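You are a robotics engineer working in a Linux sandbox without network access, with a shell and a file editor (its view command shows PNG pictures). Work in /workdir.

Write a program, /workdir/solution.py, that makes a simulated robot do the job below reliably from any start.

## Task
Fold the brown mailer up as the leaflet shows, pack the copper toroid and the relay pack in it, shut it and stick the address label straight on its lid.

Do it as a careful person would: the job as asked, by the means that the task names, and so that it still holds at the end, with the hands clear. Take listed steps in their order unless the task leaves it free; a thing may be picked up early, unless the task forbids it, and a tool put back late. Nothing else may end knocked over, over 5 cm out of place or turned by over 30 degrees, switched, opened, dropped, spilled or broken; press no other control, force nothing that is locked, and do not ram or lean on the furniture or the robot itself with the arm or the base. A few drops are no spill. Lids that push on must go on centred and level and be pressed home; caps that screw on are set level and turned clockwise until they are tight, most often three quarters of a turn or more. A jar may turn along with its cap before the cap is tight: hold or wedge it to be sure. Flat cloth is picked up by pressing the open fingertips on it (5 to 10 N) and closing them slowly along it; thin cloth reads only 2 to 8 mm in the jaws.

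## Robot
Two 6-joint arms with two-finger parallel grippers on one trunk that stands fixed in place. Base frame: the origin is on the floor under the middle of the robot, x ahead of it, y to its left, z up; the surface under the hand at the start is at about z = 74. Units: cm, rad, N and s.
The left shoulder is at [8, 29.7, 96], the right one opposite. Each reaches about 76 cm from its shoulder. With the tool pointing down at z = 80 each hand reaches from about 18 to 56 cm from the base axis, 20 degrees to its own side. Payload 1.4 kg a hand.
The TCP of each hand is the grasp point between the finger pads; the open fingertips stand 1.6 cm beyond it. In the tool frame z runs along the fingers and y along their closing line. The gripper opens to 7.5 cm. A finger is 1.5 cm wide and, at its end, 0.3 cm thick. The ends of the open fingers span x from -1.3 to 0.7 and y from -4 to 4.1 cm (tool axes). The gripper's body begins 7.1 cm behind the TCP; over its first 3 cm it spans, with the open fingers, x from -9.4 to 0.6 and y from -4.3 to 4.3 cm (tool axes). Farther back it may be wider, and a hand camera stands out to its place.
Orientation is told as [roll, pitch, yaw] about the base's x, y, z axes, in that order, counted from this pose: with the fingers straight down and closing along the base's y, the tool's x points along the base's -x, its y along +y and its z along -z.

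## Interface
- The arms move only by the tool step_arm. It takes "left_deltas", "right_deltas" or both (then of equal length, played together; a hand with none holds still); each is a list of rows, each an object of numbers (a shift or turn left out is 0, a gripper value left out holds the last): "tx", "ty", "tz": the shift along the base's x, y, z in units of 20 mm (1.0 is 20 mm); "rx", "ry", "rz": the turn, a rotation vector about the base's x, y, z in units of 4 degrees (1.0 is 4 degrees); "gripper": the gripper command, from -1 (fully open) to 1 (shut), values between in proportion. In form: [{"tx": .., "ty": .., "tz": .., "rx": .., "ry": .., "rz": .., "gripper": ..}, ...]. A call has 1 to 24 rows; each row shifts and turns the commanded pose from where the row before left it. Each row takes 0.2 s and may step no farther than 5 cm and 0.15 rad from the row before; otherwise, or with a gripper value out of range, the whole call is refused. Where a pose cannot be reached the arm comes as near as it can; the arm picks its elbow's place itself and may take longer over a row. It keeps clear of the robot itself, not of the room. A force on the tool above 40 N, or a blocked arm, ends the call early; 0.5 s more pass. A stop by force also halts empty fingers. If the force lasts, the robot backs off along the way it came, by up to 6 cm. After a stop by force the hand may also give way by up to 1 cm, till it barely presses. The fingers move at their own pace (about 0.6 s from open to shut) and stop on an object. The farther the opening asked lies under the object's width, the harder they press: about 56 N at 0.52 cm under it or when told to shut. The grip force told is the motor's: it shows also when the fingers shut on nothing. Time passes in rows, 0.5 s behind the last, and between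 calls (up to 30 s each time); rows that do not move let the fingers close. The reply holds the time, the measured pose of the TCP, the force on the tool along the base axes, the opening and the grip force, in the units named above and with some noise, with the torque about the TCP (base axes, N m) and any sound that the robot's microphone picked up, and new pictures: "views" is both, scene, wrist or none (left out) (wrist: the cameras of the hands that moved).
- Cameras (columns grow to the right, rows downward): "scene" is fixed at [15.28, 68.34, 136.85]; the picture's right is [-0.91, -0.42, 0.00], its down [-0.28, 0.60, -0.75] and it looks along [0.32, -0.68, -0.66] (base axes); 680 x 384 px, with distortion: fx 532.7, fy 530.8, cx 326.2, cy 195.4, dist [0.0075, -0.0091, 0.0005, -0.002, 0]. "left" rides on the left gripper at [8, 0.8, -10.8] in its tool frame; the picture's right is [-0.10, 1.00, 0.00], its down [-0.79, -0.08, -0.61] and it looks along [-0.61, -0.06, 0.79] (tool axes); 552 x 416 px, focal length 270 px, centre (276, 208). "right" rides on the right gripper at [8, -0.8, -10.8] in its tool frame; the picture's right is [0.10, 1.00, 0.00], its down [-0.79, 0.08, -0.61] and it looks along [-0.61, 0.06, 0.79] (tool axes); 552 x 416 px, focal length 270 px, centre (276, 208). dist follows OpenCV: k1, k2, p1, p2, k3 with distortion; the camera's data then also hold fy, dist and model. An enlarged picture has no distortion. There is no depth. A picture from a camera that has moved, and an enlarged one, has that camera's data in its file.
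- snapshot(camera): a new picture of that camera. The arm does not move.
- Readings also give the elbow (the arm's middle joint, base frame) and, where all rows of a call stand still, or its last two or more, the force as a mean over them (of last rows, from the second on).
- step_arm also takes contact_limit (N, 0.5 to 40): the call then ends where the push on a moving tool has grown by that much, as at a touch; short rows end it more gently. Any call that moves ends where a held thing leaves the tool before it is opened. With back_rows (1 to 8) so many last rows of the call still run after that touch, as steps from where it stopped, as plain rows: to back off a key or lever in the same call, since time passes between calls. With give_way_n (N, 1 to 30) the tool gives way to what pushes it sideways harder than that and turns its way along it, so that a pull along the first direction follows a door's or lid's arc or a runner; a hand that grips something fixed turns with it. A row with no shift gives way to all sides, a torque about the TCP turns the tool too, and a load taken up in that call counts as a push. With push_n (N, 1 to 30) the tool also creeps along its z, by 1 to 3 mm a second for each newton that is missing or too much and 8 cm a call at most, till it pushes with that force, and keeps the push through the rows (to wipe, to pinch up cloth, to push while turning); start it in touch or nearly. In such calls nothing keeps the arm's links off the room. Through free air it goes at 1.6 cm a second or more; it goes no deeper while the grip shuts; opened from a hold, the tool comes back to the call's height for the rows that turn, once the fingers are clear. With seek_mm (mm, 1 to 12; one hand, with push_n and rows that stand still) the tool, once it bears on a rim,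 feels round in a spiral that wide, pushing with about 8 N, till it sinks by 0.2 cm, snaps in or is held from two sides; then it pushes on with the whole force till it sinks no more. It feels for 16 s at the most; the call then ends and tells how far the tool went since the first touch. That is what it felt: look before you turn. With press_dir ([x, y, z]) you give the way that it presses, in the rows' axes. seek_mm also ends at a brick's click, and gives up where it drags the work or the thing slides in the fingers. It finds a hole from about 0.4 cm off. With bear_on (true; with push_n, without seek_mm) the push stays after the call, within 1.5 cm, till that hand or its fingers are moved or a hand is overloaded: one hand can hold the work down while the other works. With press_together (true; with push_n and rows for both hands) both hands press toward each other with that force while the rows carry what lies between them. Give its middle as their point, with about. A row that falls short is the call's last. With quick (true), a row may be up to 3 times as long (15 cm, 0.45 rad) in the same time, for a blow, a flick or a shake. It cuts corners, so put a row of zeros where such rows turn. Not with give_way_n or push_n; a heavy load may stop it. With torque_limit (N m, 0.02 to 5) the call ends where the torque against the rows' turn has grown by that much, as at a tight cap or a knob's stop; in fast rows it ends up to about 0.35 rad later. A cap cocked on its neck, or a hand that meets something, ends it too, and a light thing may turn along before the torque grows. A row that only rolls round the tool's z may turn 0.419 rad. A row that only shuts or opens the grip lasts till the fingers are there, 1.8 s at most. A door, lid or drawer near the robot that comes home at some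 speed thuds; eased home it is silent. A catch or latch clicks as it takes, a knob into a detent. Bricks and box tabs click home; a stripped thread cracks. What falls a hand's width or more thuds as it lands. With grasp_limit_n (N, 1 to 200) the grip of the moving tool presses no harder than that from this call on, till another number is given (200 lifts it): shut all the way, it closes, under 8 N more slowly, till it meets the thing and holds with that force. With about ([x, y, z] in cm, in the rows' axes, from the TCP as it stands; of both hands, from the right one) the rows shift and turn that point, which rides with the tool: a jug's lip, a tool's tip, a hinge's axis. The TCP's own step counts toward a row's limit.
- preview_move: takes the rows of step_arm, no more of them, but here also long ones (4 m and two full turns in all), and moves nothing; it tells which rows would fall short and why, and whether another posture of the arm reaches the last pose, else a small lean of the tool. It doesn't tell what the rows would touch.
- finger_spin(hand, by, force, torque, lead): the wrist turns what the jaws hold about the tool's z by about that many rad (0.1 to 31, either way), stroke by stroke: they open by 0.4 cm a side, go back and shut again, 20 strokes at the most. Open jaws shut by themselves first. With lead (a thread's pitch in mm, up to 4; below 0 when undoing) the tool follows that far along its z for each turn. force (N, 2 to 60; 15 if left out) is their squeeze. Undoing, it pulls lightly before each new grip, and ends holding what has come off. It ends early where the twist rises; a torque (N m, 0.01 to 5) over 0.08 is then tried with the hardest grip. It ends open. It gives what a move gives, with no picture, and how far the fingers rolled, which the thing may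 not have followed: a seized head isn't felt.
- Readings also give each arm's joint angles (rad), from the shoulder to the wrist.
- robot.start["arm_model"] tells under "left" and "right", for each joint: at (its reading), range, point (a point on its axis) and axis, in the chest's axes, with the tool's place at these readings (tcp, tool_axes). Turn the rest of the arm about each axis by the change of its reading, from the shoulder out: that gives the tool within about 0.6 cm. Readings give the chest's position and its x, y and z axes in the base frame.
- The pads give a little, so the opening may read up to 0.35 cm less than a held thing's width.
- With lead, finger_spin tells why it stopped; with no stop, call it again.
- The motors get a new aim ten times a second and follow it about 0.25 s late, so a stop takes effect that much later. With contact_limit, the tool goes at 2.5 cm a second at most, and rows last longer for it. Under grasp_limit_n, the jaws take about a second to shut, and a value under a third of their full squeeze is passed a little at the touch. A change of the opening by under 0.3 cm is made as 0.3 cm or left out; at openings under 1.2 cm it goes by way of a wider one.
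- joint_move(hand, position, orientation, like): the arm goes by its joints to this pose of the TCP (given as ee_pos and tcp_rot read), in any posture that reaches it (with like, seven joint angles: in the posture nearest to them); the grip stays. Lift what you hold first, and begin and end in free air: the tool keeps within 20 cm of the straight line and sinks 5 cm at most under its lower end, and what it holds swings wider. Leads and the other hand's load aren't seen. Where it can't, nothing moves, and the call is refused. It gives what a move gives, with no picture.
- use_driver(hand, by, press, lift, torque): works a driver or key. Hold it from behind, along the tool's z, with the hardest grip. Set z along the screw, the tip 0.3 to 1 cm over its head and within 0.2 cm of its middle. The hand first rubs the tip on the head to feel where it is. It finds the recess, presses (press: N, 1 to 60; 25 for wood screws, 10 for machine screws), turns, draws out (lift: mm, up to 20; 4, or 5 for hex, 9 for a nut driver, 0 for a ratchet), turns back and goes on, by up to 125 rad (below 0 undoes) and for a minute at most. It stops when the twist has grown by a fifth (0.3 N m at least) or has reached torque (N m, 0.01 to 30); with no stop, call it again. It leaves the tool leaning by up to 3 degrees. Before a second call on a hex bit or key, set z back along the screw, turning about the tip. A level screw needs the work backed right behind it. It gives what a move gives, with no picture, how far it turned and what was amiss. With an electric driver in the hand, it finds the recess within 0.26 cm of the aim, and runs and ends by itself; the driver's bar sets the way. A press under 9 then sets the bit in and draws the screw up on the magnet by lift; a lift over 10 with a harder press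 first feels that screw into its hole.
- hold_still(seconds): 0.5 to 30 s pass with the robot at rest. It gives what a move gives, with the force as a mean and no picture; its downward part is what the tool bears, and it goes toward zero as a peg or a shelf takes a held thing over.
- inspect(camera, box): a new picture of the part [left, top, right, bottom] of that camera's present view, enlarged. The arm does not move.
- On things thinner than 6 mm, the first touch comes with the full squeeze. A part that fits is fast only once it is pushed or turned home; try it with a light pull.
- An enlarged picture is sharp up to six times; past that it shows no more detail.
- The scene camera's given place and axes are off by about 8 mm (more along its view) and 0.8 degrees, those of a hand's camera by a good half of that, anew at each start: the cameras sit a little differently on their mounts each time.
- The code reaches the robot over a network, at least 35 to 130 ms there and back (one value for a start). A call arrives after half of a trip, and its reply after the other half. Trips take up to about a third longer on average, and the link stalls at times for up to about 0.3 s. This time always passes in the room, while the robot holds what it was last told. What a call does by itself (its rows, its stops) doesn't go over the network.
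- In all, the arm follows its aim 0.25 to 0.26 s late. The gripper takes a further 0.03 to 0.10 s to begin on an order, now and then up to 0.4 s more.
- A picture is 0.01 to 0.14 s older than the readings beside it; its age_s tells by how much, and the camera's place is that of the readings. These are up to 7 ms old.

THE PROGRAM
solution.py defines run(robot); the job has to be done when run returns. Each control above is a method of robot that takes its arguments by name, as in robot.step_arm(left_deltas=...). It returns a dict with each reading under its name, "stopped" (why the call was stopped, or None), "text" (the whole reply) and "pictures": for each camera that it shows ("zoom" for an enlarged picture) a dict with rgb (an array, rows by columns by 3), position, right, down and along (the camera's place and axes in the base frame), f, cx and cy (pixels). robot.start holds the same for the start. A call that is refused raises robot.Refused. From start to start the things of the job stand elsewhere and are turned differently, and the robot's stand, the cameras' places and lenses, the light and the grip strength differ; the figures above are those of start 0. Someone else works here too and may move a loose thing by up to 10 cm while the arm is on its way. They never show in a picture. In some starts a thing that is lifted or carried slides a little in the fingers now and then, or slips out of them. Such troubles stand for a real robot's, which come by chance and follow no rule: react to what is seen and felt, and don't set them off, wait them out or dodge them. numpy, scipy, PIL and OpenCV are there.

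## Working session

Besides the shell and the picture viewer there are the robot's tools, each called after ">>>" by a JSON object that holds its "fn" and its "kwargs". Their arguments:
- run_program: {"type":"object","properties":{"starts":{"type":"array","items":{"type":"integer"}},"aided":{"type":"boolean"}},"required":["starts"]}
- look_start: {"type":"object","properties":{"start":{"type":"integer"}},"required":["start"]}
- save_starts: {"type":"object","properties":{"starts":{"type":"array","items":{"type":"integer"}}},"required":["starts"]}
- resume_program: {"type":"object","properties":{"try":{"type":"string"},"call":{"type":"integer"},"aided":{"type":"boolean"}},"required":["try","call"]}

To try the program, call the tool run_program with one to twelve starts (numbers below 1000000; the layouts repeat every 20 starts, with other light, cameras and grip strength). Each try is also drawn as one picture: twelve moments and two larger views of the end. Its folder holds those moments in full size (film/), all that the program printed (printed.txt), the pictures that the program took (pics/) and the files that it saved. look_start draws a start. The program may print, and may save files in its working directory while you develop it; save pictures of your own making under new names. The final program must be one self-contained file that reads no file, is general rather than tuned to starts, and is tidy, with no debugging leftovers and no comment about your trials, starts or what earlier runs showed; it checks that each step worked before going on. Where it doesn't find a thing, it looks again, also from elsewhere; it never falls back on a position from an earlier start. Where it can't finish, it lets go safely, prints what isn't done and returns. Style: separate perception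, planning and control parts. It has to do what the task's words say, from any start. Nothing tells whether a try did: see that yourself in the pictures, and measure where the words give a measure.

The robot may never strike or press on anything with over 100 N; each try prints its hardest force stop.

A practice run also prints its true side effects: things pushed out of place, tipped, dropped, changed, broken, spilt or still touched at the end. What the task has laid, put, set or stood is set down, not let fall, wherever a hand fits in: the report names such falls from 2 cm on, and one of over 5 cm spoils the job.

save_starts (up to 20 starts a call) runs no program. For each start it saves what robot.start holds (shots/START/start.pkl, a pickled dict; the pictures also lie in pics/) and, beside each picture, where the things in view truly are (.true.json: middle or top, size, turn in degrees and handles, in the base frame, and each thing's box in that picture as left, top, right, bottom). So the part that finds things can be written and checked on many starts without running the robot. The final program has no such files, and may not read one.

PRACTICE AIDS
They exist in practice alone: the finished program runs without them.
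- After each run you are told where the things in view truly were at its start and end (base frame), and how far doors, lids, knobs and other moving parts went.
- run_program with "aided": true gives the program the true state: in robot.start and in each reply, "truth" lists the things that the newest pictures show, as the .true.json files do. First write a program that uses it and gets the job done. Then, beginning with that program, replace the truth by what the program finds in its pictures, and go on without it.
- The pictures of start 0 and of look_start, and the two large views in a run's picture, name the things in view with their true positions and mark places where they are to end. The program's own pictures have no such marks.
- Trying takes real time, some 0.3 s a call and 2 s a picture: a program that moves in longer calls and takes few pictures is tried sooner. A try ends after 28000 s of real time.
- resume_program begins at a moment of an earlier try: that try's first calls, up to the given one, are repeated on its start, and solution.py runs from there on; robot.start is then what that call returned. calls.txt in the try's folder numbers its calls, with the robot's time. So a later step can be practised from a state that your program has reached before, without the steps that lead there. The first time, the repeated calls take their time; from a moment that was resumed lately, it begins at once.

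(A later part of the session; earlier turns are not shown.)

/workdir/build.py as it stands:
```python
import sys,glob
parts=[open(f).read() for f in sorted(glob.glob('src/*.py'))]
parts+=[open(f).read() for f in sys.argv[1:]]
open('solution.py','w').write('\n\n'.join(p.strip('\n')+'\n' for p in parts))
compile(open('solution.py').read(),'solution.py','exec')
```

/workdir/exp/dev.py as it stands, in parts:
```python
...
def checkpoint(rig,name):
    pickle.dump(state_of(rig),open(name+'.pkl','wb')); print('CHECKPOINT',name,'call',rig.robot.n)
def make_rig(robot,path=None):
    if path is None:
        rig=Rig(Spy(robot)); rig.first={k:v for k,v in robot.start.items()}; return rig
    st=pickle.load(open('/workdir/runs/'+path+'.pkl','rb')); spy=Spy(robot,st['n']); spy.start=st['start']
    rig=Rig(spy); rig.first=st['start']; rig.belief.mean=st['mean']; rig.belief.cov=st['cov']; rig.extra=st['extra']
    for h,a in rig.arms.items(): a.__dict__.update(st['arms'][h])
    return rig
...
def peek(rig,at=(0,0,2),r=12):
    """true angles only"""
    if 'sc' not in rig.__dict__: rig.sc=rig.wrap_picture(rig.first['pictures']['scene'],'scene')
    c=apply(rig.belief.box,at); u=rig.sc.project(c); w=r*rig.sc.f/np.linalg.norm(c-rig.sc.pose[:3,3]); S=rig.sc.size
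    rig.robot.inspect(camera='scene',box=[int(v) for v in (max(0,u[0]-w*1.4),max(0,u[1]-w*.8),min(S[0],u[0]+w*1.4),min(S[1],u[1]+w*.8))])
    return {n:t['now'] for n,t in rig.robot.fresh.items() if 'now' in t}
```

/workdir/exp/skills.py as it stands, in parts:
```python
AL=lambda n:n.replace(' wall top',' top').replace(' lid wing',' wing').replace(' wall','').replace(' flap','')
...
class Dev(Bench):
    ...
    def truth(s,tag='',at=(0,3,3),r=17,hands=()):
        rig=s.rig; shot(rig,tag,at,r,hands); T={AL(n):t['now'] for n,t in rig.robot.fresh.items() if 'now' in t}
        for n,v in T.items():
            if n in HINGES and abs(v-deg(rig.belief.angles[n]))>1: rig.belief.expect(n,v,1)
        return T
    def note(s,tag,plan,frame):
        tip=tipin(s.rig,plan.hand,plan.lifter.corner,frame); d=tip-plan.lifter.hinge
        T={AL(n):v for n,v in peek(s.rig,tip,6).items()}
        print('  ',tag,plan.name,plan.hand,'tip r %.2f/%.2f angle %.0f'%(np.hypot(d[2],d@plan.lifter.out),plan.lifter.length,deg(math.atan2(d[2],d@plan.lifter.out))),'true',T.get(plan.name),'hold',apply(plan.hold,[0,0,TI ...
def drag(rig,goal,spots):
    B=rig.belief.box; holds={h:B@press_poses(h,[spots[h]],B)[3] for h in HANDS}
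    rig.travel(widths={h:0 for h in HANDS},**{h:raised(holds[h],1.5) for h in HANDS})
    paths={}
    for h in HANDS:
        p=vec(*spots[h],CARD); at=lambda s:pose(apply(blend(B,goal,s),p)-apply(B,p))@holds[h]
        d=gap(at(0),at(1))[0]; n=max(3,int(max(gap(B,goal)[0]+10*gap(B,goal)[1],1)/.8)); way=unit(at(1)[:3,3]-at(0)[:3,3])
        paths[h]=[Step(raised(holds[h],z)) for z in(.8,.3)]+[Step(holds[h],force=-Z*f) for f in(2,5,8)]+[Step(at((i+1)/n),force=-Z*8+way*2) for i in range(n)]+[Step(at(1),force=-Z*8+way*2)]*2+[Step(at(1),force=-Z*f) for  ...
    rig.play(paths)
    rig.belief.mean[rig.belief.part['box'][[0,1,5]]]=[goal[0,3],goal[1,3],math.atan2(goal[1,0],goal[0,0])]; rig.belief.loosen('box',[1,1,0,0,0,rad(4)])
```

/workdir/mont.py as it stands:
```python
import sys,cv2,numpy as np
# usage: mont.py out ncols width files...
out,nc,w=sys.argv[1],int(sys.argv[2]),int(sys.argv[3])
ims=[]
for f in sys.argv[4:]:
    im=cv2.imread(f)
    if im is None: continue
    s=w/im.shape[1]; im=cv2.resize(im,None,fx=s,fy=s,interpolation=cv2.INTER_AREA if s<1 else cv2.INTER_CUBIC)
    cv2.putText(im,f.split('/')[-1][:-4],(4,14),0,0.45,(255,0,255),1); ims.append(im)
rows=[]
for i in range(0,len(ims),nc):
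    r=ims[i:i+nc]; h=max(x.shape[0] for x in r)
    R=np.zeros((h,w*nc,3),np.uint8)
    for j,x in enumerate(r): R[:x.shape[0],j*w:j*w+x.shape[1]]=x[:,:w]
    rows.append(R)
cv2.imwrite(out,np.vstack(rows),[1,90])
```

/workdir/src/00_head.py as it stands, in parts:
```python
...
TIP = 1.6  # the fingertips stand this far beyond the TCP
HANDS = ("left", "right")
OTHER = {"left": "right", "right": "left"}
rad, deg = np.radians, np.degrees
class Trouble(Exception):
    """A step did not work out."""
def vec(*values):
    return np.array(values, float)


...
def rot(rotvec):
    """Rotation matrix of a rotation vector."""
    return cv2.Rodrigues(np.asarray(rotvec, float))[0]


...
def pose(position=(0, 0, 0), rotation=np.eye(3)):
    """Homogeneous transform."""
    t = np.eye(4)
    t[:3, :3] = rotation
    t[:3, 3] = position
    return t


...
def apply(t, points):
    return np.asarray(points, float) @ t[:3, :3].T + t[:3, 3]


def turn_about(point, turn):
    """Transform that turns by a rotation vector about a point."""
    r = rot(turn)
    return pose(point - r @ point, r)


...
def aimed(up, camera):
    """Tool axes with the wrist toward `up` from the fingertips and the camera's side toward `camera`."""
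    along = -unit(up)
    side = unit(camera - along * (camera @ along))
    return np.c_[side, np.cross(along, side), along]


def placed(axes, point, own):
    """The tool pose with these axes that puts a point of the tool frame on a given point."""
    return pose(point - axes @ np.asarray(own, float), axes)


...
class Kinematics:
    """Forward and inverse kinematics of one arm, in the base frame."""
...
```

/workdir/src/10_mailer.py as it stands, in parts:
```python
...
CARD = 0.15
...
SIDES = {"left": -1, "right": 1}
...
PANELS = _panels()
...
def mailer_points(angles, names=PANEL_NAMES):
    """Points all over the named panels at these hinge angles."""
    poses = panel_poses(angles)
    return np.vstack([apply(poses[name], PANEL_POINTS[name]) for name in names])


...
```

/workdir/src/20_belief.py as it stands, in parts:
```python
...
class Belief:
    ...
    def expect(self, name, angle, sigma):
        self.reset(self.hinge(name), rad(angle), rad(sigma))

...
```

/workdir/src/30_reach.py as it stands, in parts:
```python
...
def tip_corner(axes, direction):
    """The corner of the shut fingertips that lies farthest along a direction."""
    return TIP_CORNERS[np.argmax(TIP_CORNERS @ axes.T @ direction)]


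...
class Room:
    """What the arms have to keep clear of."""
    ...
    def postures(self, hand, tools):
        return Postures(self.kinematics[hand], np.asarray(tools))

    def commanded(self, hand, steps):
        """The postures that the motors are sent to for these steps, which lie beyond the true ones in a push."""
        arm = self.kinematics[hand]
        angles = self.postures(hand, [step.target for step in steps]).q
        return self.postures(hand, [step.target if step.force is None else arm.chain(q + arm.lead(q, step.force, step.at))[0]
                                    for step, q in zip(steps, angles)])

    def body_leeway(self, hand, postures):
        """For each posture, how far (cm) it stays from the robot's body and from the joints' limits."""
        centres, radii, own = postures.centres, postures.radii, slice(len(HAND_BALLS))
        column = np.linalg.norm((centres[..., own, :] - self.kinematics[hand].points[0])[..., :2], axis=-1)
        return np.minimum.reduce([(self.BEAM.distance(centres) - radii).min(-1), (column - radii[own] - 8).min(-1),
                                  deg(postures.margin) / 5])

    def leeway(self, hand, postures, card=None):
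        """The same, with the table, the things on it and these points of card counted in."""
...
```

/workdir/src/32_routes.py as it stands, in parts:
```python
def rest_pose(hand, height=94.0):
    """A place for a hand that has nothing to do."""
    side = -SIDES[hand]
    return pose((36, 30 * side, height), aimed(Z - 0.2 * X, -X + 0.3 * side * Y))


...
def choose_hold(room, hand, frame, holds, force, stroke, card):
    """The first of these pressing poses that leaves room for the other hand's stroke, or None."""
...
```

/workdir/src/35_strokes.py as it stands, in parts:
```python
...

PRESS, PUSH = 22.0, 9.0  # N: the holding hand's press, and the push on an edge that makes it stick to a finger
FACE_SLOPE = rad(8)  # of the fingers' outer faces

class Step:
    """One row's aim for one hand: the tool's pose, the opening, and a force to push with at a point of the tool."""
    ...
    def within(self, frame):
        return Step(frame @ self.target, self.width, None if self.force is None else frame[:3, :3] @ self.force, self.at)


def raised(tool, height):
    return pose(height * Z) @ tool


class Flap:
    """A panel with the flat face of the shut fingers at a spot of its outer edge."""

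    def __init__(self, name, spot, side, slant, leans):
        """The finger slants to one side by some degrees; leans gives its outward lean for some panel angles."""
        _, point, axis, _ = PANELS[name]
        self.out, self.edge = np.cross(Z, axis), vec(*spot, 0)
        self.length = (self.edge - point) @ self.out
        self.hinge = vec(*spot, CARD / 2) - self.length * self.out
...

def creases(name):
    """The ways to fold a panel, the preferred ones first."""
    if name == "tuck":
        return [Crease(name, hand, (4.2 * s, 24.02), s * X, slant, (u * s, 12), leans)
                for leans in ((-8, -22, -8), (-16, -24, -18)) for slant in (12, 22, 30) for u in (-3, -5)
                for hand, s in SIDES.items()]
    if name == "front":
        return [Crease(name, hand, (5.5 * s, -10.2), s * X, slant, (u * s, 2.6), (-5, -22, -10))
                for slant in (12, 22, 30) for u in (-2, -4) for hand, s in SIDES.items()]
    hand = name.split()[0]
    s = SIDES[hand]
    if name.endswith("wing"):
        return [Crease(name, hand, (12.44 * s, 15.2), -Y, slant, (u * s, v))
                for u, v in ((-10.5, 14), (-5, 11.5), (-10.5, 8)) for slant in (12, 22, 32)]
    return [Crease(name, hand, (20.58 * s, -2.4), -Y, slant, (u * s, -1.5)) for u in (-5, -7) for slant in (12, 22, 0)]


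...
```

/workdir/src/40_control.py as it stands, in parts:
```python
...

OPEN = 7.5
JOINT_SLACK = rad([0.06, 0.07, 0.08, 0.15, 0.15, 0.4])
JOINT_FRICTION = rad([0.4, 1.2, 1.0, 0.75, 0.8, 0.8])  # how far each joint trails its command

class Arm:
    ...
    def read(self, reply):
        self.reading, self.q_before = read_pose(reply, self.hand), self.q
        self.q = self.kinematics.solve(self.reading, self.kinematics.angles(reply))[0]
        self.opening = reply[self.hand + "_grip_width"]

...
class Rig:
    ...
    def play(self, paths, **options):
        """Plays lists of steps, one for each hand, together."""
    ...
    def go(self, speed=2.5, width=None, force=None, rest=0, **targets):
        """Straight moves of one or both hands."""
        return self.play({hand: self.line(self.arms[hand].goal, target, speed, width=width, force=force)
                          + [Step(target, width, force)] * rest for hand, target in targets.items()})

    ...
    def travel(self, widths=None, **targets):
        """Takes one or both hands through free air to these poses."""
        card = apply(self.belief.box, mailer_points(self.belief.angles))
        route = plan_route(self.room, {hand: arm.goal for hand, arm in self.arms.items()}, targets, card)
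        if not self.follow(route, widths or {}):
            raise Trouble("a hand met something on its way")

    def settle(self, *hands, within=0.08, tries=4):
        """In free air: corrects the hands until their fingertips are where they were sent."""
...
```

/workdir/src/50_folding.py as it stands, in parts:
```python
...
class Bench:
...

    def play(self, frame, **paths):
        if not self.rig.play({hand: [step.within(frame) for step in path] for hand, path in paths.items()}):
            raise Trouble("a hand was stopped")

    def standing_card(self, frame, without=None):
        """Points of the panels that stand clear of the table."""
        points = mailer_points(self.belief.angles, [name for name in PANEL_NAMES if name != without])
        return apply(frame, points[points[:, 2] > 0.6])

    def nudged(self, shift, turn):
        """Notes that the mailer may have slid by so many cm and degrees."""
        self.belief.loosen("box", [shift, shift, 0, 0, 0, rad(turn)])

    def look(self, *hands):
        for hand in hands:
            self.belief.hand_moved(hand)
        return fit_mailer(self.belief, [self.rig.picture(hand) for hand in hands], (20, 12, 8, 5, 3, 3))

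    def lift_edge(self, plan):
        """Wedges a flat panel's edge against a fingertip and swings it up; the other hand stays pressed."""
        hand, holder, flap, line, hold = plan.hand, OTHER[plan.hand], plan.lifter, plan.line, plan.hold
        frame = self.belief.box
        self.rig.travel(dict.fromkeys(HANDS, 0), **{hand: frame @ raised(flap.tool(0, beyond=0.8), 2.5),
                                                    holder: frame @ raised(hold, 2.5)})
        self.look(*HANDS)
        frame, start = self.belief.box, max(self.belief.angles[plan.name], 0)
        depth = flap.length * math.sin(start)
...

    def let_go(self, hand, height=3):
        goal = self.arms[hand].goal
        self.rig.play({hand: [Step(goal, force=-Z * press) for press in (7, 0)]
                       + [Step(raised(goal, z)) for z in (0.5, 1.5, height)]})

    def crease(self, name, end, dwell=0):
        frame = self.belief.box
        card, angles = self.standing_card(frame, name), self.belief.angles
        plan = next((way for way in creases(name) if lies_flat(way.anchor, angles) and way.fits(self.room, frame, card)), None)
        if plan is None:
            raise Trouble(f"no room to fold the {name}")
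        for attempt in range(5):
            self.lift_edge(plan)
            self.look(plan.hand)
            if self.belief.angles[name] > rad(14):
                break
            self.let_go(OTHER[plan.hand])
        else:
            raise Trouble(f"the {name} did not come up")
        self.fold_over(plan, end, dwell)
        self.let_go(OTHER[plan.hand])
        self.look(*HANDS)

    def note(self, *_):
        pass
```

```bash
cd /workdir
python3 - <<'EOF'
import re
s=open('src/35_strokes.py').read()
head=s[:s.index('class Flap')]
head=head.replace('''PRESS, PUSH = 22.0, 9.0  # N: the holding hand's press, and the push on an edge that makes it stick to a finger
''','''OPEN = 7.5
PRESS = 18.0  # N: with which a hand holds the blank down
''')
body='''class Edge:
    """A spot on the outer edge of a panel that lies on the table, and the arc on which it rises."""

    def __init__(self, name, spot):
        _, point, self.axis, _ = PANELS[name]
        self.name, self.out = name, np.cross(Z, self.axis)
        self.length = (vec(*spot, 0) - point) @ self.out
        self.hinge = vec(*spot, CARD / 2) - self.length * self.out

    def direction(self, angle):
        return self.out * math.cos(angle) + Z * math.sin(angle)


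class Pinch:
    """Raises a flat panel with one hand: one open finger stands on its parent, the other is shut on its edge,
    and the hand rolls over the standing finger."""

    PRESS = 26.0

    def __init__(self, edge, hand, side, slant, roll):
        self.edge, self.hand, self.roll = edge, hand, rad(roll)
        upright = aimed(Z + side * math.tan(rad(slant)), side)
        outer, self.middle = np.sign(upright[:, 1] @ edge.out) * Y, vec(0.45 * np.sign(slant), 0, TIP)
        self.catching, self.standing = self.middle + 3.73 * outer, self.middle - 3.8 * outer
        self.axes = rot(-edge.axis * (CARD + 0.03) / OPEN) @ upright
        self.stroke = [Step(raised(self.start(0), 2.5))] + self.rolling(0, 2)

    def start(self, angle):
        """The tool's pose with both fingertips down, for a panel that stands at this angle."""
        spot = self.edge.hinge * [1, 1, 0] + self.edge.out * (self.edge.length * math.cos(angle) + 0.3)
        return placed(self.axes, spot, self.catching)

    def rolling(self, angle, count):
        start = self.start(angle)
        return [Step(turn_about(apply(start, self.standing), self.edge.axis * roll) @ start, 0, -Z * self.PRESS, self.standing)
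                for roll in np.linspace(0, self.roll, count + 1)]

    def fits(self, room, frame, card):
        return room.allows(self.hand, [step.within(frame) for step in self.stroke], card)


def press_poses(hand, points, frame):
    """Ways for one hand's shut fingertips to stand on one of these points, the more upright ones first."""
    side = frame[:3, :3].T @ Y * -SIDES[hand]
    near = frame[:3, :3].T @ -X
    leans = [(15, 15), (25, 0), (25, 25), (5, 30), (25, -15), (38, 0), (35, 25), (15, 40), (38, -20), (48, 0)]
    axes = [aimed(Z + side * math.tan(rad(out)) + near * math.tan(rad(back)),
                  near * math.cos(rad(turn)) + side * math.sin(rad(turn))) for out, back in leans for turn in (45, 0, 90)]
    return np.array([placed(a, vec(*point, CARD), tip_corner(a, -Z)) for point in points for a in axes])


class Fold:
    """Folds a raised panel right over with the flat of the shut fingers while the other hand holds the blank."""

    DEPTH = 1.4

    def __init__(self, edge, hand, side, slant, lean, anchors):
        """The fingers slant to one side, and lean outward, by so many degrees."""
        self.edge, self.hand, self.anchors, self.hold = edge, hand, anchors, None
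        self.axes = aimed(Z + edge.out * math.tan(rad(lean)) + side * math.tan(rad(slant)), side)
        self.face = rad(90 - lean) + FACE_SLOPE
        self.corner = tip_corner(self.axes, -edge.out - Z)
        self.stroke = [Step(self.tool(a, self.DEPTH, beyond)) for a, beyond in zip(rad([25, 65, 110, 178]), (1, 0, 0, 0))]

    def tool(self, angle, depth=0.0, beyond=0.0):
        """The tool's pose with the panel's edge lying on the finger, `depth` above its tip."""
        edge = self.edge
        tip = (edge.hinge + edge.length * edge.direction(angle) - depth * edge.direction(max(angle, self.face))
               - CARD / 2 * edge.direction(angle + math.pi / 2))
        return placed(self.axes, tip + beyond * edge.out, self.corner)

    def fits(self, room, frame, card):
        """Whether both hands have room with the mailer in this frame; chooses the holding hand's pose."""
        if not room.allows(self.hand, [step.within(frame) for step in self.stroke], card):
            return False
        holder = OTHER[self.hand]
        self.hold = choose_hold(room, holder, frame, press_poses(holder, self.anchors, frame), -Z * PRESS, self.stroke, card)
        return self.hold is not None


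def pinches(name):
    """The ways to raise a flat panel, the preferred ones first."""
    if name in ("tuck", "front"):
        u, v, rolls = (3.5, 24.02, (44, 30)) if name == "tuck" else (3.5, -10.2, (30, 24))
        return [Pinch(Edge(name, (u * s, v)), hand, s * X, slant, roll)
                for roll in rolls for slant in (0, 8, 15) for hand, s in SIDES.items()]
    s = SIDES[name.split()[0]]
    edge = Edge(name, (12.44 * s, 15.3) if name.endswith("wing") else (20.58 * s, -2.4))
    return [Pinch(edge, hand, -Y, slant, roll) for roll in (40, 30, 24) for slant in (0, 8, 15) for hand in HANDS]


def folds(name):
    """The ways to fold a raised panel over, the preferred ones first."""
    if name == "tuck":
        return [Fold(Edge(name, (4.2 * s, 24.02)), hand, s * X, slant, lean, [(-3 * s, 12), (-5 * s, 12)])
                for lean in (0, -8, -18) for slant in (12, 22, 30) for hand, s in SIDES.items()]
    if name == "front":
        return [Fold(Edge(name, (5.5 * s, -10.2)), hand, s * X, slant, lean, [(-2 * s, 2.6), (-4 * s, 2.6)])
                for lean in (0, -10) for slant in (12, 22, 30) for hand, s in SIDES.items()]
    hand = name.split()[0]
    s = SIDES[hand]
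    return [Fold(Edge(name, (12.44 * s, 15.2)), hand, -Y, slant, 5, [(-2 * s, 12), (-5 * s, 11.5)]) for slant in (12, 22, 32)]


def touch_down(tool, press, at=(0, 0, TIP)):
    """Steps that bring the fingertips down on a spot and press."""
    return [Step(raised(tool, z)) for z in (0.5, 0.15)] + [Step(tool, force=-Z * press * k, at=at) for k in (0.3, 0.65, 1, 1)]
'''
open('src/35_strokes.py','w').write(head+body)
s=open('src/40_control.py').read()
s=s.replace("OPEN = 7.5\n","")
open('src/40_control.py','w').write(s)
s=open('src/30_reach.py').read()
s+='''
    def allows(self, hand, stroke, card):
        """Whether a hand can go through these steps."""
        return (self.leeway(hand, self.postures(hand, [step.target for step in stroke]), card).min() > 0.5
                and self.body_leeway(hand, self.commanded(hand, stroke)).min() > 0.4)
'''
open('src/30_reach.py','w').write(s)
s=open('src/50_folding.py').read()
a=s.index('    def lift_edge'); b=s.index('    def let_go')
s=s[:a]+'''    def choose(self, ways, name):
        frame = self.belief.box
        card = self.standing_card(frame, name)
        plan = next((way for way in ways if way.fits(self.room, frame, card)), None)
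        if plan is None:
            raise Trouble(f"no room to fold the {name}")
        return plan

    def pinch(self, plan):
        """Raises a panel's edge with one hand."""
        hand, name, other = plan.hand, plan.edge.name, OTHER[plan.hand]
        self.rig.travel({hand: OPEN}, **{hand: self.belief.box @ raised(plan.start(0), 3.5), other: rest_pose(other)})
        self.look(hand)
        frame, angle = self.belief.box, max(self.belief.angles[name], 0)
        start = plan.start(angle)
        self.rig.go(speed=1, **{hand: frame @ raised(start, 0.7)})
        self.rig.settle(hand, within=0.04 if angle < rad(5) else 0.12, tries=6)
        self.play(frame, **{hand: touch_down(start, plan.PRESS, plan.middle)})
        rolling = plan.rolling(angle, math.ceil(plan.roll / rad(2.5)))
        self.play(frame, dict(grasp_limit_n=13), **{hand: [Step(start, 0, -Z * plan.PRESS, plan.middle)] * 4 + rolling})
        self.note("rolled", plan, frame)
        end = rolling[-1]
        self.play(frame, dict(grasp_limit_n=200), **{hand: [Step(end.target, OPEN, end.force * k, end.at) for k in (1, 1, 0.5, 0)]
                                                     + [Step(raised(end.target, z)) for z in (0.5, 1.5, 3)]})
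        self.nudged(0.4, 2)
        self.belief.expect(name, deg(angle) + 12, 8)
        self.look(hand)

    def fold_over(self, plan, end, dwell=0):
        """Pushes a raised panel over to an angle, so that its crease takes a set."""
        hand, holder, edge, frame = plan.hand, OTHER[plan.hand], plan.edge, self.belief.box
        start = self.belief.angles[edge.name]
        depth = min(plan.DEPTH, edge.length * math.sin(start) - 0.4)
        self.rig.travel(dict.fromkeys(HANDS, 0), **{hand: frame @ plan.tool(start, -1.5, 1.0), holder: frame @ raised(plan.hold, 2)})
        path = [Step(plan.tool(start, depth * k, beyond)) for k, beyond in ((0, 0.9), (1, 0.9), (1, 0.7), (1, 0.4), (1, 0.1))]
        path += [Step(plan.tool(start, depth), force=-edge.out * push) for push in (1.5, 3)]
        self.play(frame, **{hand: path, holder: [Step(raised(plan.hold, 1))] + touch_down(plan.hold, PRESS)})
        angles = np.r_[np.arange(deg(start) + 5, 55, 5), np.arange(max(60, deg(start) + 5), end, 9), end]
        path = [Step(plan.tool(rad(a), depth), force=-edge.out * np.interp(a, [30, 80, 140], [3, 1, 0])
                     - Z * np.interp(a, [140, 175], [0, 6])) for a in angles]
        self.play(frame, **{hand: path + path[-1:]})
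        if dwell:
            self.rig.robot.hold_still(seconds=dwell)
        self.note("folded", plan, frame)
        path = [Step(plan.tool(rad(a), depth)) for a in np.arange(end - 14, 75, -14)]
        self.play(frame, **{hand: path + [Step(pose(edge.out * 0.5 * k + Z * 0.9 * k) @ path[-1].target) for k in (1, 2, 3)]})
        self.nudged(0.2, 1)
        self.belief.expect(edge.name, 0.56 * end, 7)

'''+s[b:]
a=s.index('    def crease'); b=s.index('    def note')
s=s[:a]+'''    def crease(self, name, end, dwell=0):
        for _ in range(5):
            if self.belief.angles[name] > rad(16):
                break
            self.pinch(self.choose(pinches(name), name))
        else:
            raise Trouble(f"the {name} did not come up")
        plan = self.choose(folds(name), name)
        self.fold_over(plan, end, dwell)
        self.let_go(OTHER[plan.hand])
        self.look(*HANDS)

'''+s[b:]
s=s.replace('''    def play(self, frame, **paths):
        if not self.rig.play({hand: [step.within(frame) for step in path] for hand, path in paths.items()}):''','''    def play(self, frame, options=None, **paths):
        if not self.rig.play({hand: [step.within(frame) for step in path] for hand, path in paths.items()}, **options or {}):''')
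open('src/50_folding.py','w').write(s)
s=open('exp/skills.py').read()
a=s.index('    def note'); b=s.index('def drag')
s=s[:a]+'''    def note(s,tag,plan,frame):
        T={AL(n):v for n,v in peek(s.rig,plan.edge.hinge,7).items()}
        print('  ',tag,plan.edge.name,plan.hand,'true',T.get(plan.edge.name),'w',s.arms[plan.hand].opening,'roll',deg(getattr(plan,'roll',0)).round(),'up',-plan.axes[:,2], 'hold',None if getattr(plan,'hold',None) is None else apply(plan.hold,[0,0,TIP]))
'''+s[b:]
open('exp/skills.py','w').write(s)
EOF
cat > an7.py <<'EOF'
import pickle,glob,time,sys
for f in sorted(glob.glob('src/*.py')): exec(open(f).read())
np.set_printoptions(precision=1,suppress=True,linewidth=200)
st=pickle.load(open('shots/14/start.pkl','rb')); room=Room({h:Kinematics(st,h) for h in HANDS})
def test(opts,up,yaws=(-130,-110,-90),xs=range(26,42,3),ys=range(-16,17,4)):
    pts=mailer_points({n:rad(90) for n in up}); pts=pts[pts[:,2]>.5]
    for x in xs:
        row=''
        for yaw in yaws:
          for y in ys:
            F=pose((x,y,74),rot(Z*rad(yaw))); ch='.'
            for k,c in enumerate(opts):
                if c.fits(room,F,apply(F,pts)): ch=str(k); break
            row+='%3s'%ch
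          row+='  |'
        print(x,row)
if __name__=='__main__':
  up=[]
  for n in ('tuck','right wing','left wing','front'):
    print(n,'pinch'); test(pinches(n),up); print(n,'fold'); test(folds(n),up); up.append(n)
EOF
time python3 an7.py
```

```text
tuck pinch
26   1  1  1  1  1  1  1  0  0  |  1  1  1  1  1  1  0  0  0  |  1  1  1  1  2  0  0  0  0  |
29   1  1  1  1  1  1  1  0  0  |  1  1  1  1  1  3  5  0  0  |  1  1  1  3  4  2  0  0  0  |
32   1  1  1  1  1  1  1  3  0  |  1  1  1  1  3  5  .  .  0  |  1  3  5  .  .  .  4  2  0  |
35   1  1  1  1  1  1  3  5  5  |  1  1  3  5  5  .  .  .  .  |  .  .  .  .  .  .  .  .  .  |
38   1  1  1  1  3  3  5  .  .  |  5  5  .  .  .  .  .  .  .  |  .  .  .  .  .  .  .  .  .  |
41   3  3  3  5  5  5  .  .  .  |  .  .  .  .  .  .  .  .  .  |  .  .  .  .  .  .  .  .  .  |
tuck fold
26   1  1  1  1  1  1  1  1  1  |  1  1  1  1  1  1  1  0  0  |  1  1  1  1  2  0  0  0  0  |
29   1  1  1  1  1  1  1  1  1  |  1  1  1  1  1  1  3  3  5  |  1  1  3  3  4  2  2  0  0  |
32   1  1  1  1  1  1  1  1  1  |  1  1  1  1  1  3  3  5  6  |  5  7  7  9 10  8  6  6  4  |
35   .  1  1  1  1  1  1  1  3  |  3  3  3  3  3  5 11 11 12  |  9 11 13 15 16 14 12 10  8  |
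38   .  1  1  1  1  1  3  3  3  |  7  9  5  9 11 11 17 17  .  | 13 15 17  .  .  . 16 14 12  |
41   .  .  3  3  3  3  3  5  5  |  . 11 11 15 15 17  .  .  .  |  .  .  .  .  .  .  .  .  .  |
right wing pinch
26  15 15 15 15  5  4  4  4  4  |  5  5  5  5  5  4  4  4  4  |  5  5  5  5  5  4  4  4  4  |
29   5  5  5  5  5  4  4  4  4  |  5  5  5  5  5 11  4  4  4  |  5  5  5  5 11 17  4  4  4  |
32   5  5  5  5 11 11  4  4  4  |  5  5  5  5 11 17  4  4  4  |  5  5  5 11 17  .  4  4  4  |
35   5  5  5 11 11 11  4  4  4  |  5  5 11 11 17  .  .  4  4  |  5  5 11 17  .  .  .  4  4  |
38   5  5 11 11 15 17  . 10  4  |  5 11 11 17  .  .  .  .  4  |  5 11 17  .  .  .  .  .  .  |
41  11 11 11 17  .  .  .  . 16  | 11 17  .  .  .  .  .  .  .  | 17  .  .  .  .  .  .  .  .  |
right wing fold
26   1  1  1  1  1  1  1  1  1  |  1  1  1  1  1  1  1  1  1  |  1  1  1  1  1  1  1  1  1  |
29   1  1  1  1  1  1  1  1  1  |  1  1  1  1  1  1  1  1  1  |  1  1  1  1  1  1  1  1  2  |
32   1  1  1  1  1  1  1  1  1  |  1  1  1  1  1  1  1  1  1  |  1  1  1  1  1  1  1  1  2  |
35   1  1  1  1  1  1  1  1  1  |  1  1  1  1  1  1  1  1  2  |  1  1  1  1  1  1  1  2  .  |
38   .  1  1  1  1  1  1  1  1  |  1  1  1  1  1  1  1  1  .  |  1  1  1  1  1  1  2  .  .  |
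41   .  .  1  1  1  1  1  1  2  |  .  1  1  1  1  1  1  2  .  |  1  1  1  1  1  2  .  .  .  |
left wing pinch
26   5  5  5  5  4  4  4  4  4  |  5  5  5  5  5  4  4  4  4  |  5  5  5  5  4  4  4  4  4  |
29   5  5  5  5  5  4  4  4  4  |  5  5  5  5 16  4  4  4  4  |  5  5  5 16 10  4  4  4  4  |
32   5  5  5  5  .  4  4  4  4  |  5  5  5  .  . 10  4  4  4  |  5  5  5  . 16 10  4  4  4  |
35   5  5  5  .  .  .  .  4  4  |  5  5  .  .  .  . 10  4  4  |  5  5  .  .  . 16 10  4  4  |
38   5  .  .  .  .  .  .  .  .  |  .  .  .  .  .  .  .  4  4  |  .  .  .  .  .  . 16 10  4  |
41   .  .  .  .  .  .  .  .  .  |  .  .  .  .  .  .  .  .  .  |  .  .  .  .  .  .  .  . 16  |
left wing fold
26   .  2  1  1  1  1  1  1  1  |  2  1  1  1  1  1  1  1  1  |  1  1  1  1  1  1  1  1  1  |
29   .  .  2  1  1  1  1  1  1  |  .  2  1  1  1  1  1  1  1  |  2  1  1  1  1  1  1  1  1  |
32   .  .  2  2  1  1  1  1  1  |  .  2  2  1  1  1  1  1  1  |  2  1  1  1  1  1  1  1  1  |
35   .  .  .  2  2  2  1  1  1  |  .  .  2  2  1  1  1  1  1  |  .  2  1  1  1  1  1  1  1  |
38   .  .  .  .  .  2  2  2  1  |  .  .  .  2  2  1  1  1  1  |  .  .  2  1  1  1  1  1  1  |
41   .  .  .  .  .  .  .  2  2  |  .  .  .  .  2  2  2  1  1  |  .  .  .  2  1  1  1  1  1  |
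front pinch
26   .  .  .  .  .  .  .  .  .  |  .  .  .  .  .  .  .  .  .  |  .  .  .  .  .  .  .  .  .  |
29   .  .  .  .  .  .  .  .  .  |  .  .  .  .  .  .  .  .  .  |  .  .  .  .  .  .  .  .  .  |
32   .  .  8  2  2  4  4  4  4  |  1  1  1  1  1  1  1  3  .  |  1  1  0  0  0  0  0  0  0  |
35   1  1  1  1  0  0  0  0  0  |  1  1  1  0  0  0  0  0  0  |  1  1  1  0  0  0  0  0  0  |
38   1  1  1  1  0  0  0  0  0  |  1  1  1  1  0  0  0  0  0  |  1  1  1  1  0  0  0  0  0  |
41   1  1  1  1  1  0  0  0  0  |  1  1  1  1  1  0  0  0  0  |  1  1  1  1  2  0  0  0  0  |
front fold
26   8  8  8  8  8  8  8  8  .  |  .  .  .  .  .  .  .  .  .  |  .  .  .  .  .  .  .  .  .  |
29   2  2  2  2  2  2  2  8  .  |  8  8  8  8  8  8  8  8  8  |  .  .  .  .  .  .  .  .  .  |
32   0  0  0  0  0  0  0  0  .  |  2  2  2  2  2  2  2  2  2  |  6  6  6  6  6  6  6  6  6  |
35   .  0  0  0  0  0  0  0  .  |  0  0  0  0  0  0  0  0  0  |  0  0  0  0  0  0  0  0  0  |
38   1  1  0  0  0  0  0  0  9  |  1  0  0  0  0  0  0  0  0  |  0  0  0  0  0  0  0  0  0  |
41   1  1  0  0  0  0  0  1  3  |  1  1  0  0  0  0  0  0  0  |  1  0  0  0  0  0  0  0  0  |
real	0m12.837s
user	0m11.527s
sys	0m1.356s
```

```bash
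cd /workdir && cat exp/e20.py; cat > exp/e28.py <<'EOF'
def moved(b,x,y,yaw,spots=None):
    drag(b.rig,pose((x,y,74),rot(Z*rad(yaw))),spots or {'left':(-11,0),'right':(11,0)}); b.look(*HANDS)
def run(robot):
    rig=make_rig(robot,'030_start14/dragged'); b=Dev(rig)
    moved(b,29.5,-8,-100)
    for name,end,dwell in (('tuck',178,10),('right wing',175,0),('left wing',175,0)):
        b.crease(name,end,dwell); checkpoint(rig,name.replace(' ','_'))
    moved(b,35,-4,-92)
    b.crease('front',172); b.truth('done'); checkpoint(rig,'front')
EOF
python3 build.py exp/dev.py exp/skills.py exp/e28.py
```

```text
def run(robot):
    rig=make_rig(robot,'030_start14/dragged')
    crease(rig,'right wing','right',(12.44,15.4),-6,10,-Y,[(-9,15.4),(-5,15.4)]); checkpoint(rig,'rw')
    crease(rig,'left wing','left',(-12.44,15.4),-6,25,-Y,[(4,15.4),(2,15.4)]); checkpoint(rig,'lw')
    crease(rig,'tuck','right',(3.5,24.02),-22,0,-Y,[(2,v) for v in(-8,-2,4)],178,10); checkpoint(rig,'tuck')
```

>>> {"fn": "resume_program", "kwargs": {"try": "030_start14", "call": 36, "aided": true}}

```text
start 14: the program crashed; ended at 175 s after 62 calls; force stops 1, the hardest at 40 N; side effects: order lid is still touched; picture: runs/050_start14/film.png
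truly, at the start (base frame, cm): brown mailer middle [38.2, 2.4, 74.1], turned -85.0 degrees; copper toroid middle [48.5, 26.3, 74.8], turned 20.0 degrees; brown mailer inside top [38.6, 2.4, 74.3], turned -85.0 degrees; relay pack middle [32.5, 27.2, 74.8], turned -124.0 degrees; address label middle [57.9, -29.0, 81.6], turned -109.0 degrees; brown mailer left wall top middle [36.9, 17.1, 74.1], turned to -0.0 degrees (shut 90.0, open 0.0); brown mailer left inner wall middle [36.7, 20.1, 74.1], turned to -0.0 degrees (shut 90.0, open 0.0); brown mailer left outer wall middle [37.2, 14.0, 74.1], turned to -0.0 degrees (shut 90.0, open 0.0); brown mailer right front ear middle [32.0, -8.7, 74.1], turned to -0.0 degrees (shut 90.0, open 0.0); brown mailer left front ear middle [30.2, 12.1, 74.1], turned to -0.0 degrees (shut 90.0, open 0.0); brown mailer front wall middle [31.0, 1.7, 74.1], turned to 0.0 degrees (shut 90.0, open 0.0); brown mailer left back ear middle [44.5, 13.4, 74.1], turned to 0.0 degrees (shut 90.0, open 0.0); brown mailer right outer wall middle [39.3, -9.2, 74.1], turned to -0.0 degrees (shut 90.0, open 0.0); brown mailer right wall top middle [39.5, -12.4, 74.1], turned to -0.0 degrees (shut 90.0, open 0.0); brown mailer right inner wall middle [39.8, -15.4, 74.1], turned to -0.0 degrees (shut 90.0, open 0.0); brown mailer left lid wing middle [51.8, 13.3, 74.1], turned to 0.0 degrees (shut 90.0, open 0.0)
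truly, at the end (base frame, cm): brown mailer middle [29.0, -5.3, 74.2], turned -103.0 degrees; copper toroid middle [48.5, 26.3, 74.8], turned 20.0 degrees; brown mailer inside top [29.4, -5.4, 74.3], turned -103.0 degrees; relay pack middle [32.5, 27.2, 74.8], turned -124.0 degrees; address label middle [57.9, -29.0, 81.6], turned -109.0 degrees; brown mailer right lid wing middle [40.9, -18.1, 74.2], turned to 0.6 degrees (shut 90.0, open 0.0); brown mailer right back ear middle [33.6, -17.1, 74.2], turned to 0.4 degrees (shut 90.0, open 0.0); brown mailer lid middle [43.1, -8.6, 74.1], turned to 0.0 degrees (shut 90.0, open 0.0); brown mailer tuck flap middle [48.4, -9.9, 76.4], turned to 65.5 degrees (shut 90.0, open 0.0); brown mailer back wall middle [36.2, -7.0, 74.2], turned to -0.1 degrees (shut 90.0, open 0.0); brown mailer right outer wall middle [26.3, -16.6, 74.2], turned to 0.1 degrees (shut 90.0, open 0.0); brown mailer right wall top middle [25.6, -19.7, 74.2], turned to 0.2 degrees (shut 90.0, open 0.0); brown mailer right inner wall middle [24.9, -22.6, 74.2], turned to -0.0 degrees (shut 90.0, open 0.0); brown mailer left lid wing middle [45.3, 0.8, 74.2], turned to 0.4 degrees (shut 90.0, open 0.0); brown mailer left back ear middle [38.4, 3.2, 74.2], turned to 0.3 degrees (shut 90.0, open 0.0); brown mailer right front ear middle [19.6, -13.8, 74.2], turned to 0.1 degrees (shut 90.0, open 0.0)
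truly, parts that move: brown mailer left wall top turns from 90 (shut) to 0 (open) degrees: -0 at the start, -0 to 0.3 on the way, 0.2 at the end; brown mailer left inner wall turns from 90 (shut) to 0 (open) degrees: -0 at the start, -0 to -0 on the way, -0 at the end; brown mailer left outer wall turns from 90 (shut) to 0 (open) degrees: -0 at the start, -0 to 0.1 on the way, 0 at the end; brown mailer right front ear turns from 90 (shut) to 0 (open) degrees: -0 at the start, -0 to 0.1 on the way, 0.1 at the end; brown mailer left front ear turns from 90 (shut) to 0 (open) degrees: -0 at the start, -0 to 0.1 on the way, 0.1 at the end; brown mailer front wall turns from 90 (shut) to 0 (open) degrees: 0 at the start, 0 to 0.1 on the way, 0.1 at the end; brown mailer left back ear turns from 90 (shut) to 0 (open) degrees: 0 at the start, 0 to 0.3 on the way, 0.3 at the end; brown mailer right outer wall turns from 90 (shut) to 0 (open) degrees: -0 at the start, -0 to 0.2 on the way, 0.1 at the end
1 look n 175 box 30.55 -6.71 -98.4 true [30.9, -6.6, 74.2] -98.0 0  t 71.6
2 look n 94 box 30.62 -6.67 -98.3 true [30.9, -6.6, 74.2] -98.0 0  t 74.4
   rolled tuck right true 0.4 w 0.0 roll 44.0 up [-0.    0.02  1.  ] hold None
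3 look n 89 box 30.28 -6.55 -98.7 true [30.7, -6.3, 74.2] -99.0 0  t 96.0
4 look n 111 box 30.54 -6.45 -98.7 true [30.7, -6.3, 74.2] -99.0 0  t 98.2
   rolled tuck right true 10.7 w 1.65 roll 44.0 up [-0.    0.02  1.  ] hold None
5 look n 88 box 30.31 -6.59 -98.7 true [30.6, -6.4, 74.2] -99.0 0 tuck=10/9 t 116.2
6 look n 99 box 30.45 -6.55 -98.8 true [30.6, -6.4, 74.2] -99.0 0 tuck=10/10 t 118.4
   rolled tuck right true 47.4 w 4.52 roll 44.0 up [-0.    0.02  1.  ] hold None
7 look n 75 box 29.15 -6.15 -99.4 true [29.4, -5.9, 74.2] -100.0 0 tuck=18/17 t 135.8
   folded tuck right true 111.8 w 0.0 roll 0.0 up [0.21 0.   0.98] hold [-2.73 11.49  0.36]
8 look n 104 box 28.83 -5.44 -103.0 true [29.0, -5.2, 74.2] -103.0 0 tuck=65/65 t 161.1
CHECKPOINT tuck call 87
9 look n 47 box 28.75 -5.46 -102.9 true [29.0, -5.2, 74.2] -103.0 0 tuck=65/65 t 165.3
   [98] stopped in row 1 (right hand): the force on the tool passed its limit at 40 N (the readings are from after the stop); the commanded pose is now the measured one
stopped: stopped in row 1 (right hand): the force on the tool passed its limit at 40 N (the readings are from after the stop); the commanded pose is now the measured one
Traceback (most recent call last):
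  File "solution.py", line 1245, in run
    b.crease(name,end,dwell); checkpoint(rig,name.replace(' ','_'))
    ~~~~~~~~^^^^^^^^^^^^^^^^
  File "solution.py", line 1113, in crease
    self.pinch(self.choose(pinches(name), name))
    ~~~~~~~~~~^^^^^^^^^^^^^^^^^^^^^^^^^^^^^^^^^^
  File "solution.py", line 1074, in pinch
    self.play(frame, dict(grasp_limit_n=13), **{hand: [Step(start, 0, -Z * plan.PRESS, plan.middle)] * 4 + rolling})
    ~~~~~~~~~^^^^^^^^^^^^^^^^^^^^^^^^^^^^^^^^^^^^^^^^^^^^^^^^^^^^^^^^^^^^^^^^^^^^^^^^^^^^^^^^^^^^^^^^^^^^^^^^^^^^^^^
  File "solution.py", line 1039, in play
    raise Trouble("a hand was stopped")
<run_path>.Trouble: a hand was stopped
```

```bash
cd /workdir && ls runs/050_start14/pics | head -40; cat runs/050_start14/calls.txt | sed -n 60,100p | cut -c1-80 | tr '\n' ';'
```

```text
047_right.json
047_right.png
051_left.json
051_left.png
052_right.json
052_right.png
054_right.json
054_right.png
067_zoom.json
067_zoom.png
069_right.json
069_right.png
071_right.json
071_right.png
084_zoom.json
084_zoom.png
086_right.json
086_right.png
088_right.json
088_right.png
096_zoom.json
096_zoom.png
098_right.json
098_right.png
105_zoom.json
105_zoom.png
108_left.json
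108_left.png
109_right.json
109_right.png
112_right.json
112_right.png
60 102.6 s step_arm;61 103.6 s step_arm;62 104.7 s step_arm;63 105.7 s step_arm;64 107.5 s step_arm;65 113.8 s step_arm;66 113.8 s inspect;67 116.2 s step_arm;68 116.3 s snapshot;69 118.4 s step_arm;70 118.5 s snapshot;71 119.8 s step_arm;72 120.8 s step_arm;73 121.7 s step_arm;74 123.5 s step_arm;75 133.6 s step_arm;76 133.6 s inspect;77 135.8 s step_arm;78 135.9 s snapshot;79 139.1 s step_arm;80 141.1 s step_arm;81 146.3 s step_arm;82 156.9 s hold_still;83 157.0 s inspect;84 159.6 s step_arm;85 161.1 s step_arm;86 161.2 s snapshot;87 161.2 s snapshot;88 165.3 s step_arm;89 165.4 s snapshot;90 166.7 s step_arm;91 167.7 s step_arm;92 168.6 s step_arm;93 169.6 s step_arm;94 170.6 s step_arm;95 171.5 s step_arm;96 172.5 s step_arm;97 174.3 s step_arm;98 175.2 s step_arm;
```

```bash
cd /workdir && ls runs/050_start14/film; python3 mont.py v/a.jpg 3 560 runs/050_start14/pics/096_zoom.png runs/050_start14/pics/105_zoom.png runs/050_start14/s08_look_right.png runs/050_start14/film/0[6-9]*.png
```

```text
00_57s.png
01_65s.png
02_77s.png
03_83s.png
04_94s.png
05_106s.png
06_114s.png
07_134s.png
08_141s.png
09_157s.png
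10_174s.png
11_175s.png
```

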